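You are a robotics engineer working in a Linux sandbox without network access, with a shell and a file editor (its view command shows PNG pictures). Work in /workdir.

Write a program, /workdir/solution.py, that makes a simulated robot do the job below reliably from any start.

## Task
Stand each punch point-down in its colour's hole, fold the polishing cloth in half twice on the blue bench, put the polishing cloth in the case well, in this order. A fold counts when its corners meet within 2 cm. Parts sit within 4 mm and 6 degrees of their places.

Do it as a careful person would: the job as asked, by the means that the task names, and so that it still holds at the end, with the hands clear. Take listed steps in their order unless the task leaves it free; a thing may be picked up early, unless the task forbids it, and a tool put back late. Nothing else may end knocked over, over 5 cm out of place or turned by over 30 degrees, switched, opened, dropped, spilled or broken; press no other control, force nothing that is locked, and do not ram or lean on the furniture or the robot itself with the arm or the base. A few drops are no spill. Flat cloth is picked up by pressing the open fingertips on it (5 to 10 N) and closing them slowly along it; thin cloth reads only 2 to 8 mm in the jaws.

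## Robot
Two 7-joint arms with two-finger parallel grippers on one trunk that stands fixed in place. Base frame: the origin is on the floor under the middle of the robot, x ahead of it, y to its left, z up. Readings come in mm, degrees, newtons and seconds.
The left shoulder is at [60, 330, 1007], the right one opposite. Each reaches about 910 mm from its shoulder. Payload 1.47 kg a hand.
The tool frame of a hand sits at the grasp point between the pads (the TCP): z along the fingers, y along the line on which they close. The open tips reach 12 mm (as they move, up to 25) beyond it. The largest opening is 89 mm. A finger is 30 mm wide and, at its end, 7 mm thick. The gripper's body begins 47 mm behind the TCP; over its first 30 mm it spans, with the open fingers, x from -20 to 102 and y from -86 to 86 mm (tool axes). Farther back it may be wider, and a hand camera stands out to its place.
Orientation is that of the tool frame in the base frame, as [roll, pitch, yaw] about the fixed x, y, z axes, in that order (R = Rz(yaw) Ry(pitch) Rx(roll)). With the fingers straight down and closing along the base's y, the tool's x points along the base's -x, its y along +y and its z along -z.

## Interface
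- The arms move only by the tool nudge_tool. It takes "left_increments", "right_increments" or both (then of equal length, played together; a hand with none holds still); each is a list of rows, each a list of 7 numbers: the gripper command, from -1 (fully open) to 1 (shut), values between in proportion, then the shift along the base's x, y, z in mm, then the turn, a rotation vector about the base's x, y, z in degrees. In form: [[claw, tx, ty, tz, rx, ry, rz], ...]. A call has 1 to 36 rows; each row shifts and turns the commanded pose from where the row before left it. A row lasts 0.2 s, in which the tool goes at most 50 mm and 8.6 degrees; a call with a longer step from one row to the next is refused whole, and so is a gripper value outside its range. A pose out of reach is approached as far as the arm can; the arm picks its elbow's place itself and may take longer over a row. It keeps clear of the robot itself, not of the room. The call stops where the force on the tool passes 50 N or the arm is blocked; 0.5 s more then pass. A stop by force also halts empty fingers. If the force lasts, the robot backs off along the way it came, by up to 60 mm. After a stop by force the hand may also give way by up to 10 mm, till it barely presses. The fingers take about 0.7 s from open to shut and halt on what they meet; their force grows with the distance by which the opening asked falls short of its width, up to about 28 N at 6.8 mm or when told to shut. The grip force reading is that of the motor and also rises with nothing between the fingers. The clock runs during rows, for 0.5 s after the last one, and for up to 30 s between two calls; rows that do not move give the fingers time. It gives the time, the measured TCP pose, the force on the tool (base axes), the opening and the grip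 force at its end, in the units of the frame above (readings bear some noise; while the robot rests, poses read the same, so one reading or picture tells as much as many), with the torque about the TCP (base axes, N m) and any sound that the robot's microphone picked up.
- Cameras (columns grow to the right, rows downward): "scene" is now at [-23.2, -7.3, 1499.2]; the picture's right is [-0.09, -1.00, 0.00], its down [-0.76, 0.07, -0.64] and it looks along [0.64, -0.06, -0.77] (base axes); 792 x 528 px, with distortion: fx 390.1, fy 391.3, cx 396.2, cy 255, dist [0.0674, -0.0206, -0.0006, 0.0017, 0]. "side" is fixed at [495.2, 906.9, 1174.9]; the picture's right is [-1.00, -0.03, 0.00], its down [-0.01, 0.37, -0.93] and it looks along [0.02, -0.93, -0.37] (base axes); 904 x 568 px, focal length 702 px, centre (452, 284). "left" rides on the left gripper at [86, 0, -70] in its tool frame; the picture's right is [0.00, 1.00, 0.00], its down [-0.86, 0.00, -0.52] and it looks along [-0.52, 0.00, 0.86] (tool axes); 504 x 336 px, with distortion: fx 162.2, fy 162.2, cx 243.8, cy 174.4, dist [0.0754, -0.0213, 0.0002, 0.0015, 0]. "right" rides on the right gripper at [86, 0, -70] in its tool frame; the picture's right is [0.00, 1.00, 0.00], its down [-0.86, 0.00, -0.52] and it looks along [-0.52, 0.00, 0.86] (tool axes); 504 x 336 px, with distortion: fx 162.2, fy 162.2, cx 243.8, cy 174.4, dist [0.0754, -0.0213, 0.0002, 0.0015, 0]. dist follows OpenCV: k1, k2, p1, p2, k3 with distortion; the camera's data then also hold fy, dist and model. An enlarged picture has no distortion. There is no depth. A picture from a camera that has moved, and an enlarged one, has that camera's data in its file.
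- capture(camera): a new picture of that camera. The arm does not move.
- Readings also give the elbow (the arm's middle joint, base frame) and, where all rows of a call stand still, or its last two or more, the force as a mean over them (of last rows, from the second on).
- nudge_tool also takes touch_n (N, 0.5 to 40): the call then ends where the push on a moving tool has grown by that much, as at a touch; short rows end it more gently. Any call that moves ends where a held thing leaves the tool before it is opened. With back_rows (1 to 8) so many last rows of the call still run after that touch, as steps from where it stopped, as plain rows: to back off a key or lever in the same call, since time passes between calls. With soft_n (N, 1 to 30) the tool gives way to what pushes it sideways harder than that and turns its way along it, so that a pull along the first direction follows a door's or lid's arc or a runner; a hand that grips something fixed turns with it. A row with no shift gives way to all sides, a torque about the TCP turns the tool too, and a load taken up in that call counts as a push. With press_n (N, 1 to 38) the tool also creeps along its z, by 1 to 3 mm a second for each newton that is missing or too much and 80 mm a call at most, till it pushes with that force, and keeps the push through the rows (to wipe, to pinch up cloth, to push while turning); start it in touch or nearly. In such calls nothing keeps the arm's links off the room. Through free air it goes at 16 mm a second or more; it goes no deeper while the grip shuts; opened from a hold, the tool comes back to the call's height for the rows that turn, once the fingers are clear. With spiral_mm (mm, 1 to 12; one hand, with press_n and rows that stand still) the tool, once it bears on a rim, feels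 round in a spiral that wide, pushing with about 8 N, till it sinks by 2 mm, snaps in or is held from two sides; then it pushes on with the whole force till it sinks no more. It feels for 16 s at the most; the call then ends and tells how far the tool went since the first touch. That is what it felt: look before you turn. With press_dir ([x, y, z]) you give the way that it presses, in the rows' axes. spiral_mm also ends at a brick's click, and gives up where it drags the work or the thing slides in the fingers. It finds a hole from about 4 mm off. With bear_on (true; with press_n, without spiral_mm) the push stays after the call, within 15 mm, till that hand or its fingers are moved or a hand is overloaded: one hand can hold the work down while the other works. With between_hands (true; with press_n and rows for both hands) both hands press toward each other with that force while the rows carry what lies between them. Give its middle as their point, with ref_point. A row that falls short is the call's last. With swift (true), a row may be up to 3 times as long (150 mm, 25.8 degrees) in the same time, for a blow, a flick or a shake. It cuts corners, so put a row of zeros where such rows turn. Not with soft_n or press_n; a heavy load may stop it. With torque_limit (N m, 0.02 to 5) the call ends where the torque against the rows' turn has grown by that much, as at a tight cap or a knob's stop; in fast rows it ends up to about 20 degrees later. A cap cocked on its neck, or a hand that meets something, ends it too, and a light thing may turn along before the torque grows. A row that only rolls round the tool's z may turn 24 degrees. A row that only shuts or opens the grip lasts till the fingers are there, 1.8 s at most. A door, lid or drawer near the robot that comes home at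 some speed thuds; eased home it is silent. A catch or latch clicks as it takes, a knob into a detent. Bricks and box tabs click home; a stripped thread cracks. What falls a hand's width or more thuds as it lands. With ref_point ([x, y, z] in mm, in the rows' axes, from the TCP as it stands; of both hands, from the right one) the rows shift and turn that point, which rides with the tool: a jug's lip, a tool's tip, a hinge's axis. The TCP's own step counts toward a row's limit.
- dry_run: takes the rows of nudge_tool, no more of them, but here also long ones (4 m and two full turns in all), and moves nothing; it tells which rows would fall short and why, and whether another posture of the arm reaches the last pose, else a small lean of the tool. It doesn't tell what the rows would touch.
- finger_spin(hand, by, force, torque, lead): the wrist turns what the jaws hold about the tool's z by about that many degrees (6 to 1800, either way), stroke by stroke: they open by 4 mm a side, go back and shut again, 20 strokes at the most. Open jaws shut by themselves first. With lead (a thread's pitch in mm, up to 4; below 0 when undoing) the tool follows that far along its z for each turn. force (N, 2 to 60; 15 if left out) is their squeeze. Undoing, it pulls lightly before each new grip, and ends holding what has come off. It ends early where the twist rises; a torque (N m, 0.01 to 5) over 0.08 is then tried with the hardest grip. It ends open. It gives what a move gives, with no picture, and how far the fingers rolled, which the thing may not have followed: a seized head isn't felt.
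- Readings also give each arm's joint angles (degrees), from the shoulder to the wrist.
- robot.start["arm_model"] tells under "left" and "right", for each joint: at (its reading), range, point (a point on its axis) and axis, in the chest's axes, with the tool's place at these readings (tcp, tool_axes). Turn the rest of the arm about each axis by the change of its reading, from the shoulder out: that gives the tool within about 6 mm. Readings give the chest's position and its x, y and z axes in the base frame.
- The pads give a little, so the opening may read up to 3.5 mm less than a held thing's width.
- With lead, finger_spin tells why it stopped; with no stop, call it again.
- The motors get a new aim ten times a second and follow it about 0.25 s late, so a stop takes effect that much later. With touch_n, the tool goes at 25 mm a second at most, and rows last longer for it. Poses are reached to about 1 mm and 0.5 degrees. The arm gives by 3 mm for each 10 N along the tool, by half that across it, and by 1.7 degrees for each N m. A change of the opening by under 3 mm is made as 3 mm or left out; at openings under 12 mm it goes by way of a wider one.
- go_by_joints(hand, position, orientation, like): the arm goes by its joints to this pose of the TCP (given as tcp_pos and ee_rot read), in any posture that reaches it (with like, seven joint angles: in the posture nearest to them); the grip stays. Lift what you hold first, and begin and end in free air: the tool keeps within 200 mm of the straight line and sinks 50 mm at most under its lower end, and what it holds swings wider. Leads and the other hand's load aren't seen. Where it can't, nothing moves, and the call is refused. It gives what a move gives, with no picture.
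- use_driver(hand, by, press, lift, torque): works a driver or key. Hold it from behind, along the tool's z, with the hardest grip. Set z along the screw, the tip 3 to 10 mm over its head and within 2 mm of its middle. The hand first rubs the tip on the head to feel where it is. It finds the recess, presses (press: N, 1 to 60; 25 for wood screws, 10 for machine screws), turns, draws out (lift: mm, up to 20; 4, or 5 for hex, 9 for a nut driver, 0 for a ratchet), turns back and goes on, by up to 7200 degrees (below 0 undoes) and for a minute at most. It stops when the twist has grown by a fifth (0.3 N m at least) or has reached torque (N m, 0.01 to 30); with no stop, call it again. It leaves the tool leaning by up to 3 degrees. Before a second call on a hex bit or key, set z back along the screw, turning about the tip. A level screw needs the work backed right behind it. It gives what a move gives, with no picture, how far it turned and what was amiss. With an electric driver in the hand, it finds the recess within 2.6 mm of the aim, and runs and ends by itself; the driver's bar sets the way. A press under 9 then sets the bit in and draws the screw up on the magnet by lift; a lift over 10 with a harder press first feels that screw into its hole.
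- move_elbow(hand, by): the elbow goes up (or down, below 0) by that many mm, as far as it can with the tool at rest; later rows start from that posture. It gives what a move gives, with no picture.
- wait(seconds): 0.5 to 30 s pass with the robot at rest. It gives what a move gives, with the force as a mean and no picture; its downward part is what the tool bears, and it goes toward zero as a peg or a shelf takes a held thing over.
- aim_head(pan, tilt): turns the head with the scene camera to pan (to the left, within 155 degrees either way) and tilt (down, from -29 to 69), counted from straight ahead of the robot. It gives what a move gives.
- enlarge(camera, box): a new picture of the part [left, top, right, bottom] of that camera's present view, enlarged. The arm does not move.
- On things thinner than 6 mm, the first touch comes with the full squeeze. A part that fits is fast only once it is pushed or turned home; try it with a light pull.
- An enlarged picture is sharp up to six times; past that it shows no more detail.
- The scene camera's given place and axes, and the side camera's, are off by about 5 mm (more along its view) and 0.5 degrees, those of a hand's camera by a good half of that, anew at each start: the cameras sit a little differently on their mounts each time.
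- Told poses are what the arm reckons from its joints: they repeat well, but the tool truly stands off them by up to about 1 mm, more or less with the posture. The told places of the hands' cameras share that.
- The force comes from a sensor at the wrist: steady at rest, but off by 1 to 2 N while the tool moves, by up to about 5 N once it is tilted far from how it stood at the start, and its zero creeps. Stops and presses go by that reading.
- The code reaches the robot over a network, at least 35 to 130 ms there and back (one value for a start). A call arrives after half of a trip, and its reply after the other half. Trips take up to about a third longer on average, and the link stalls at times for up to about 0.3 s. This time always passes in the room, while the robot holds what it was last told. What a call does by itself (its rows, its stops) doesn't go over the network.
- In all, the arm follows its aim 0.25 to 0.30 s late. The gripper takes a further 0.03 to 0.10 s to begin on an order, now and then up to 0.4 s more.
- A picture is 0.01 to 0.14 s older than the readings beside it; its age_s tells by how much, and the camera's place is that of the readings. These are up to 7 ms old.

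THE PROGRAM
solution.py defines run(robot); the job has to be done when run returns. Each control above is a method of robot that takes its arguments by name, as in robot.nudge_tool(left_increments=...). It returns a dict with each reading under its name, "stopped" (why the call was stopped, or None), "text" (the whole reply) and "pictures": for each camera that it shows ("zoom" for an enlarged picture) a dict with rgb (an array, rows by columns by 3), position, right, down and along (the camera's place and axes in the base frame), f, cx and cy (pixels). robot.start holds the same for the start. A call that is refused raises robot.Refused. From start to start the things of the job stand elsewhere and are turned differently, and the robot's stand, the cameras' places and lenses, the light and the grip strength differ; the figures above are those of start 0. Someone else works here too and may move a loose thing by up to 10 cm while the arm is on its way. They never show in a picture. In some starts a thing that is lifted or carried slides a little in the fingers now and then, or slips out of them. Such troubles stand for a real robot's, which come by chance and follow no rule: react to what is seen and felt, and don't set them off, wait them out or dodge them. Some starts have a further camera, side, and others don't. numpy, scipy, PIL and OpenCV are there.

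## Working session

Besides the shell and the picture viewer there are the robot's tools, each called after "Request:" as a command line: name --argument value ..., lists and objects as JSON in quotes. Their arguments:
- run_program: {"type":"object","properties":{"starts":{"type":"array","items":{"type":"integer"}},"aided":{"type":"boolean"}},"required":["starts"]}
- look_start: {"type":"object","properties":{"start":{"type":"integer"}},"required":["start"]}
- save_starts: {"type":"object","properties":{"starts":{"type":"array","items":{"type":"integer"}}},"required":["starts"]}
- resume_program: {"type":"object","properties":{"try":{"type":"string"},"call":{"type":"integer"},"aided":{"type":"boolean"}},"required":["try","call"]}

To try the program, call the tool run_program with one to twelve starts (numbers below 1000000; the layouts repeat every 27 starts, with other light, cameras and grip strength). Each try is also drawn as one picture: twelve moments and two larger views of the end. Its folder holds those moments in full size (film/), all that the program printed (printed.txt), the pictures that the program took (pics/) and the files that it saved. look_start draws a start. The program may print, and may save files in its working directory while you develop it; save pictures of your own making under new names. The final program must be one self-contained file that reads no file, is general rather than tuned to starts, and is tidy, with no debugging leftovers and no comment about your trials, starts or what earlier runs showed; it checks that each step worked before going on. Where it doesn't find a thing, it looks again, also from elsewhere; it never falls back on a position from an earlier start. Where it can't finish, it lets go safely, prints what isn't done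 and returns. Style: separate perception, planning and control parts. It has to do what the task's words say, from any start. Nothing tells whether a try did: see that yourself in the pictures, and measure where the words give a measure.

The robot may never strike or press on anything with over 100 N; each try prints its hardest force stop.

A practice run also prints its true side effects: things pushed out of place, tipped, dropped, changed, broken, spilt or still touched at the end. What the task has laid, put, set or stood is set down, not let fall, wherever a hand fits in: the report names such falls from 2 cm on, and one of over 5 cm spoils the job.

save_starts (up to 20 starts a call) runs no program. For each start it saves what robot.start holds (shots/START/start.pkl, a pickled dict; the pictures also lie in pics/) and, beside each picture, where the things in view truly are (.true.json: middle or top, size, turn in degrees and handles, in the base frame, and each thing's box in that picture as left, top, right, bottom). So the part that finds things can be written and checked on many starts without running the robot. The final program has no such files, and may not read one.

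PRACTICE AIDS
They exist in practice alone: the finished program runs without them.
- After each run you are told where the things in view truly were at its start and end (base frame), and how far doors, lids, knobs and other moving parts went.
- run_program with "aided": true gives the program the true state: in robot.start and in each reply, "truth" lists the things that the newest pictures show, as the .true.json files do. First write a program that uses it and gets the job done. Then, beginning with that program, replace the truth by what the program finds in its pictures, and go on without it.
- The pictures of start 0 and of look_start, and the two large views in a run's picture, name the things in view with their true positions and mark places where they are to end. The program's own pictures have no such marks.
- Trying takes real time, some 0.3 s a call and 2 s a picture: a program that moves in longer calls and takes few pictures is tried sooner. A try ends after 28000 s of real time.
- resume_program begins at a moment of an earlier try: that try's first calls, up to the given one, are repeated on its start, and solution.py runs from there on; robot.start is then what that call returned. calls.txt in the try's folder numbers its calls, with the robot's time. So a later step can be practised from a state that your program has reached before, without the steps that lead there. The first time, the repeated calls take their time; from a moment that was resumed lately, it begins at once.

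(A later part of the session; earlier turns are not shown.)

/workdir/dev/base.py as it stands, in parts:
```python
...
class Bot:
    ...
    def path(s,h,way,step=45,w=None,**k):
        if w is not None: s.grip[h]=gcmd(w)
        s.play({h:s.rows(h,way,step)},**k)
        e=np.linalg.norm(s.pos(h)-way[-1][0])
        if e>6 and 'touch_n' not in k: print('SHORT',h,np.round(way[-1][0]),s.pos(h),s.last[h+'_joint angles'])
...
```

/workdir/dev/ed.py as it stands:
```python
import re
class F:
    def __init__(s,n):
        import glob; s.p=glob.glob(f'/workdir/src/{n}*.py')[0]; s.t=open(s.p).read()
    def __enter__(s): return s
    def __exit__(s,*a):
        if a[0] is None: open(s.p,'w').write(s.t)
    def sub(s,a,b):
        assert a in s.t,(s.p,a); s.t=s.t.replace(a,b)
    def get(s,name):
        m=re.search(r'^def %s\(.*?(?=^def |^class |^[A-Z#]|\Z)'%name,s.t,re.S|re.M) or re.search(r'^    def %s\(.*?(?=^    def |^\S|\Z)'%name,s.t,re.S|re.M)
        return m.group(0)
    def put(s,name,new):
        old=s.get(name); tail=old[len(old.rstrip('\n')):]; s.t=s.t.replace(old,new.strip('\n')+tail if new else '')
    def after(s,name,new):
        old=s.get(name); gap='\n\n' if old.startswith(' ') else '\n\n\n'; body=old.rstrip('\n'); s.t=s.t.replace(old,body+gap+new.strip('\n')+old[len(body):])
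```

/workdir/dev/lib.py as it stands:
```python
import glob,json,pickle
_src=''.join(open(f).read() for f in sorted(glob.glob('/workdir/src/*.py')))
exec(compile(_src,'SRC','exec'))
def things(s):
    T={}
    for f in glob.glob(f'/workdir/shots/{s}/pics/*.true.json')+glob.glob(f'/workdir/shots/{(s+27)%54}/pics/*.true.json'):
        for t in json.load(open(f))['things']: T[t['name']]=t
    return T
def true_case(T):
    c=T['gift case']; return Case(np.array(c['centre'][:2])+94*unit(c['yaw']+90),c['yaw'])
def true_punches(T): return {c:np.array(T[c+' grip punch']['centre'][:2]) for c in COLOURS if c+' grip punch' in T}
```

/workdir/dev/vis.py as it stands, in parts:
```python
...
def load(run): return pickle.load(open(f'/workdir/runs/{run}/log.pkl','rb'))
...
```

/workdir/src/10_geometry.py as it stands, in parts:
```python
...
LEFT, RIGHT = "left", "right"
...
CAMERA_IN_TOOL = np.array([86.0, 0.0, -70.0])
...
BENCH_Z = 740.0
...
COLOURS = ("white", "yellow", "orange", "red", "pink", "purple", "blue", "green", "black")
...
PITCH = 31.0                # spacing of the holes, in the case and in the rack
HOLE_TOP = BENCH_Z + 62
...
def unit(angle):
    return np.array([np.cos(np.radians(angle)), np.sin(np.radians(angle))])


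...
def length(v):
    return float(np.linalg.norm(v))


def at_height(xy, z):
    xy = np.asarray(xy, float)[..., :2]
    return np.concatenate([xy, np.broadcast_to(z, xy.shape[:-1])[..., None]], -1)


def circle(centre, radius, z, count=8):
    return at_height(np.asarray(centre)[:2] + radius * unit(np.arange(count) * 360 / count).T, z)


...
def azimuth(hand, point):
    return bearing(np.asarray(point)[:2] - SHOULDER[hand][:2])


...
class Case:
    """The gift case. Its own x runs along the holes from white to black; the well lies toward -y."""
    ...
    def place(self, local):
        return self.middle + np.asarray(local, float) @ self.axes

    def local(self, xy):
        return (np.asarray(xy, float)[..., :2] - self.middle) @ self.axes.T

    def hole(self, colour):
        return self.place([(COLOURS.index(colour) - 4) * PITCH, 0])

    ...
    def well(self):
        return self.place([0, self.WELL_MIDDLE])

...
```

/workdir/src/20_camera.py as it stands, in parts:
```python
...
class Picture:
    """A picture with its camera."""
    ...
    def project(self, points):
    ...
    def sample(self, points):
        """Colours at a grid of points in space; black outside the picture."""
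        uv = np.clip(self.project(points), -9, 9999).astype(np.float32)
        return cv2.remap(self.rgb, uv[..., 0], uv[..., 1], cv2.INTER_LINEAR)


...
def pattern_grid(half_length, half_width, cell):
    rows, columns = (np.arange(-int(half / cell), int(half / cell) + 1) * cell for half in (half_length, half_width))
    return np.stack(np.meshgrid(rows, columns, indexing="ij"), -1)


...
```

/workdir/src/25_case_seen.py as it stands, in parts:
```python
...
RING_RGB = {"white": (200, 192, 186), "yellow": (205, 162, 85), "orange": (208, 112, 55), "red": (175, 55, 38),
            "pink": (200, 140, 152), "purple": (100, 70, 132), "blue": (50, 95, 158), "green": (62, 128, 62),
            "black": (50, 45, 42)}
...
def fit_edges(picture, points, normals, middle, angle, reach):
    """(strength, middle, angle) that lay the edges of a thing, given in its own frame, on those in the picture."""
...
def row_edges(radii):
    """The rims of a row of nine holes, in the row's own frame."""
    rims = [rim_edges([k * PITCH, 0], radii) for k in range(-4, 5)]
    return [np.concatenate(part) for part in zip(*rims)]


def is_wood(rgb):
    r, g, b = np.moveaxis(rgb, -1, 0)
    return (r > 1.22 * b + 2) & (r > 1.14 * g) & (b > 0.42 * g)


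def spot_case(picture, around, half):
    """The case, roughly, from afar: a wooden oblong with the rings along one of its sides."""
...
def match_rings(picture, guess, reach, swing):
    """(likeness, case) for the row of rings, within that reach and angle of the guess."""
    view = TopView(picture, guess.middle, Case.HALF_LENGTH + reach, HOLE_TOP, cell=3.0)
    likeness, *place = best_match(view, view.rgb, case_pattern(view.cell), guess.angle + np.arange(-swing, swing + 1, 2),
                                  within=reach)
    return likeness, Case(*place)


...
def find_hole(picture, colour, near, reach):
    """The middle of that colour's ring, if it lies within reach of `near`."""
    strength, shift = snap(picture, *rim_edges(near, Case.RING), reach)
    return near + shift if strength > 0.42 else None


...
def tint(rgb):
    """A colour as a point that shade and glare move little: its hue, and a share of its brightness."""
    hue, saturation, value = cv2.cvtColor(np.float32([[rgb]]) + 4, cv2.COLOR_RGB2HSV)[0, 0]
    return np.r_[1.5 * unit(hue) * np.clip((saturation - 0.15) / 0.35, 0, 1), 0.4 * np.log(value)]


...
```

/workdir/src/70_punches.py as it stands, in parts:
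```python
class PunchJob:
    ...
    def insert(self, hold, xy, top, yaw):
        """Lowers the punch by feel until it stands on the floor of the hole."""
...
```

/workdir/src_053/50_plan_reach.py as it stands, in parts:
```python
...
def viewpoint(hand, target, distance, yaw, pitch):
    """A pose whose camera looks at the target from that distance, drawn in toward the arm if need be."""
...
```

View /workdir/v/a.png

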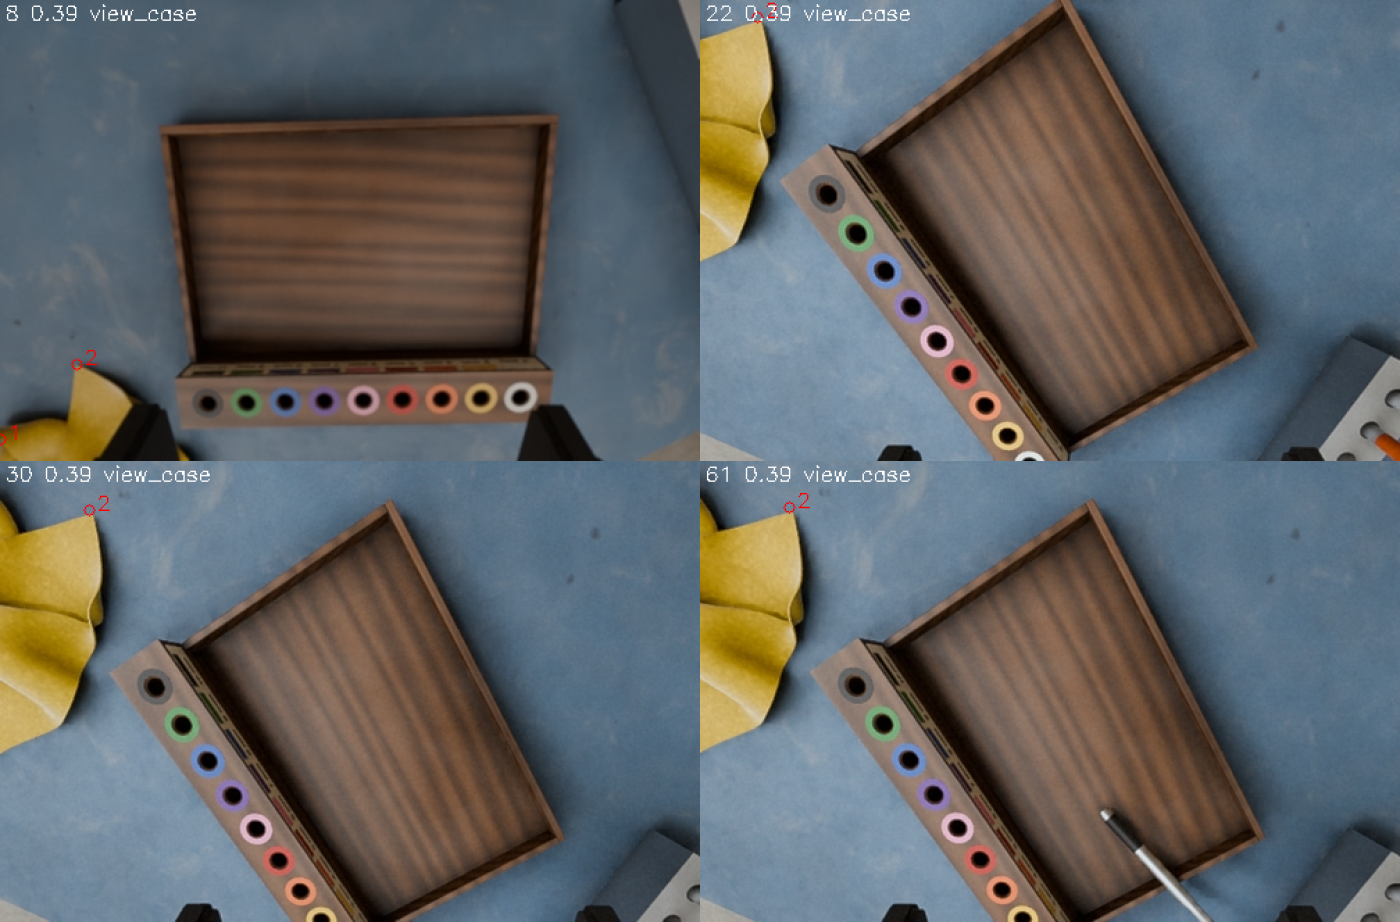

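```bash
cd /workdir; cp -r src src_056; python - <<'E'
import sys; sys.path.insert(0,'dev')
from ed import F
with F('25') as f:
    t=f.get('tint'); f.put('tint','')
    f.sub('def case_pattern(cell):', t+'''def ring_mismatch(picture, colour, xy):
    """How unlike that colour's ring the picture is round a hole at xy."""
    seen = picture.sample(circle(xy, np.mean(Case.RING), HOLE_TOP, 24)[None])
    return length(tint(np.median(seen[0], 0)) - tint(RING_RGB[colour]))


def shows_ring(picture, colour, xy):
    """Whether the ring at xy is more like that colour's than like any other."""
    return colour == min(COLOURS, key=lambda other: ring_mismatch(picture, other, xy))


def case_pattern(cell):''')
    f.put('find_case','''
def find_case(picture, guess, reach):
    """The case, exactly, from a close look at its rings; None unless it lies near the guess.
    The rings' edges place the row, and their colours tell which hole is which."""
    rough = match_rings(picture, guess, reach, 2 * int(reach / 8))[1]
    strength, middle, angle = fit_edges(picture, *row_edges(Case.RING), rough.middle, rough.angle, 6.0)
    case = min((Case(middle + k * PITCH * unit(angle), angle) for k in range(-2, 3)),
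               key=lambda case: sum(ring_mismatch(picture, colour, case.hole(colour)) for colour in COLOURS))
    margins = case.place(pattern_grid(140, 17, 17)[:, ::2])
    wood = is_wood(picture.sample(at_height(margins, HOLE_TOP))).mean()
    return case if strength > 0.45 and wood > 0.5 else None
''')
E
cat > /tmp/c2.py <<'E'
exec(open('/workdir/dev/lib.py').read())
import re,time,sys,os
def note(*a): pass
rng=np.random.default_rng(0); RM=[]; out=[]; M=[]
for d in sorted(glob.glob('/workdir/runs/*')):
    r=os.path.basename(d)
    if not os.path.exists(d+'/log.pkl') or int(r[:3])<int(sys.argv[1]): continue
    try: L=pickle.load(open(d+'/log.pkl','rb'))
    except Exception: continue
    T={}; cnt=0
    for e in L:
        if not isinstance(e,dict) or 'truth' not in e: break
        T.update({t['name']:t for t in e['truth'] or []})
        if 'gift case' not in T or e['pic'].get('dist') is not None: continue
        tc=true_case(T); p=Picture(e['pic'])
        if e['tag'] in('view_case','view_rings') and cnt<9:
            cnt+=1
            if e['tag']=='view_case':
                s=spot_case(p,tc.well+rng.normal(size=2)*10,130); c=s and find_case(p,s,12)
            else: c=find_case(p,Case(tc.middle+rng.normal(size=2)*8,tc.angle+rng.normal()*1),40)
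            if c is None or length(c.middle-tc.middle)>8: print(r,e['n'],e['tag'],c and c.middle-tc.middle)
            else:
                m=[sum(ring_mismatch(p,k,Case(c.middle+j*PITCH*unit(c.angle),c.angle).hole(k)) for k in COLOURS) for j in (-1,0,1)]; M.append((m[1],min(m[0],m[2])-m[1]))
        if e['tag']=='place':
            k=min(COLOURS,key=lambda k:length(p.project(at_height(tc.hole(k),HOLE_TOP))-p.size/2)); h=find_hole(p,k,tc.hole(k),9)
            if h is None: print(r,e['n'],'no hole',k)
            else:
                ms={o:ring_mismatch(p,o,h) for o in COLOURS}; RM.append((k,ms[k],min(ms,key=ms.get),np.median(p.sample(circle(h,10,HOLE_TOP,24)[None])[0],0)))
M=np.array(M); print(len(M),'own',np.percentile(M[:,0],[0,50,95,100]).round(1),'margin',np.percentile(M[:,1],[0,5,50]).round(1))
for k in COLOURS:
    x=[r for r in RM if r[0]==k]
    if x: print(k,len(x),'max %.2f'%max(r[1] for r in x),[r[2] for r in x if r[2]!=k],np.median([r[3] for r in x],0))
E
time python /tmp/c2.py 1
```

```text
023_start47 12 view_case None
023_start5 10 view_case None
026_start11 8 view_case None
026_start7 10 view_case None
026_start8 10 view_case None
026_start8 12 view_case None
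027_start0 8 view_case None
027_start11 8 view_case None
027_start8 12 view_case None
030_start10 10 view_case None
030_start11 8 view_case None
030_start20 12 view_case None
031_start10 10 view_case None
031_start11 8 view_case None
031_start20 12 view_case None
040_start0 8 view_case None
040_start8 12 view_case None
046_start0 8 view_case None
046_start11 8 view_case None
046_start8 12 view_case None
054_start54 10 view_case None
054_start54 23 view_case None
054_start60 14 view_case None
054_start60 25 view_case None
054_start62 14 view_case None
054_start62 23 view_case None
055_start55 14 view_case None
055_start57 10 view_case None
055_start64 10 view_case None
120 own [0.7 1.8 3.7 5.8] margin [2.7 5.  7.7]
white 9 max 0.17 [] [188.00293 184.89551 173.12207]
yellow 6 max 0.15 [] [198.64453  154.34644   72.512695]
orange 7 max 0.16 [] [201.2168   110.413574  67.5459  ]
red 11 max 0.17 [] [182.74512  60.65918  47.51367]
pink 7 max 0.36 ['white'] [200.08984 149.8125  159.87158]
purple 7 max 0.62 [] [104.53906  75.21484 142.     ]
blue 9 max 0.24 [] [ 54.48047  96.02344 154.98828]
green 6 max 0.51 [] [ 63.47754  122.11572   62.061523]
black 8 max 0.35 [] [56.926514 52.879883 47.96753 ]
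real	1m9.321s
user	0m57.043s
sys	0m6.376s
```

```bash
cd /workdir; cat > /tmp/v1.py <<'E'
exec(open('/workdir/dev/lib.py').read())
def note(*a): pass
for s in range(27):
    T=things(s); c=true_case(T); out=[]
    edge=[t for n,t in T.items() if 'bench' in n]
    for hand in (LEFT,RIGHT):
        xy=c.place([0,-94]); aside=-50*c.axes[1]; yaw=azimuth(hand,xy); h=400
        p=viewpoint(hand,at_height(xy+aside-0.26*h*unit(yaw),BENCH_Z),h,yaw,15); cam=p.p+p.R@CAMERA_IN_TOOL
        out.append(c.local(cam).round())
    print(s,c.middle.round(),round(c.angle),c.well.round(),*out)
E
python /tmp/v1.py
```

```text
0 [618. 143.] -21 [577.  37.] [   7. -145.] [   4. -138.]
1 [ 703. -158.] -178 [699. -45.] [  -6. -140.] [  -7. -147.]
2 [552.  21.] 60 [649. -36.] [  -0. -151.] [   6. -148.]
3 [549. -49.] 76 [658. -77.] [   1. -141.] [   4. -150.]
4 [ 694. -138.] 172 [710. -26.] [  -7. -141.] [  -6. -148.]
5 [765. -74.] -103 [654. -49.] [   2. -137.] [  -4. -138.]
6 [674.  -9.] 170 [693. 103.] [  -7. -143.] [  23. -120.]
7 [610.  47.] 66 [713.   1.] [   1. -131.] [  -2. -142.]
8 [592. -83.] 92 [705. -79.] [  18. -116.] [   2. -151.]
9 [ 617. -114.] 104 [726. -86.] [  37. -106.] [   1. -151.]
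10 [685. -24.] 33 [ 746. -119.] [-36. -58.] [   7. -146.]
11 [713.  44.] -19 [676. -63.] [   7. -145.] [   5. -139.]
12 [605.  56.] 85 [718.  46.] [  -2. -151.] [ -18. -116.]
13 [ 661. -106.] -153 [609.  -5.] [  -4. -138.] [  -7. -144.]
14 [693. -26.] -47 [ 610. -103.] [   7. -143.] [   2. -137.]
15 [581. -91.] 172 [597.  21.] [  -7. -141.] [  -5. -149.]
16 [ 715. -141.] -169 [693. -30.] [  -5. -139.] [  -7. -146.]
17 [675. -62.] 45 [ 754. -141.] [-20. -33.] [   6. -147.]
18 [632. -32.] 162 [667.  75.] [  -7. -143.] [   1. -142.]
19 [558. 176.] 8 [574.  64.] [   6. -148.] [   6. -140.]
20 [680.   5.] 179 [682. 118.] [  -7. -142.] [  25. -123.]
21 [548. -87.] 134 [630.  -9.] [  -7. -146.] [  -2. -151.]
22 [ 594. -151.] 169 [616. -40.] [  -7. -141.] [  -6. -148.]
23 [590.   1.] 48 [674. -75.] [  -2. -131.] [   7. -147.]
24 [648. -29.] -24 [ 602. -132.] [   7. -146.] [   5. -139.]
25 [ 691. -200.] 171 [709. -88.] [   3. -145.] [  -6. -147.]
26 [715. -91.] -125 [622. -26.] [  -0. -137.] [  -6. -141.]
```

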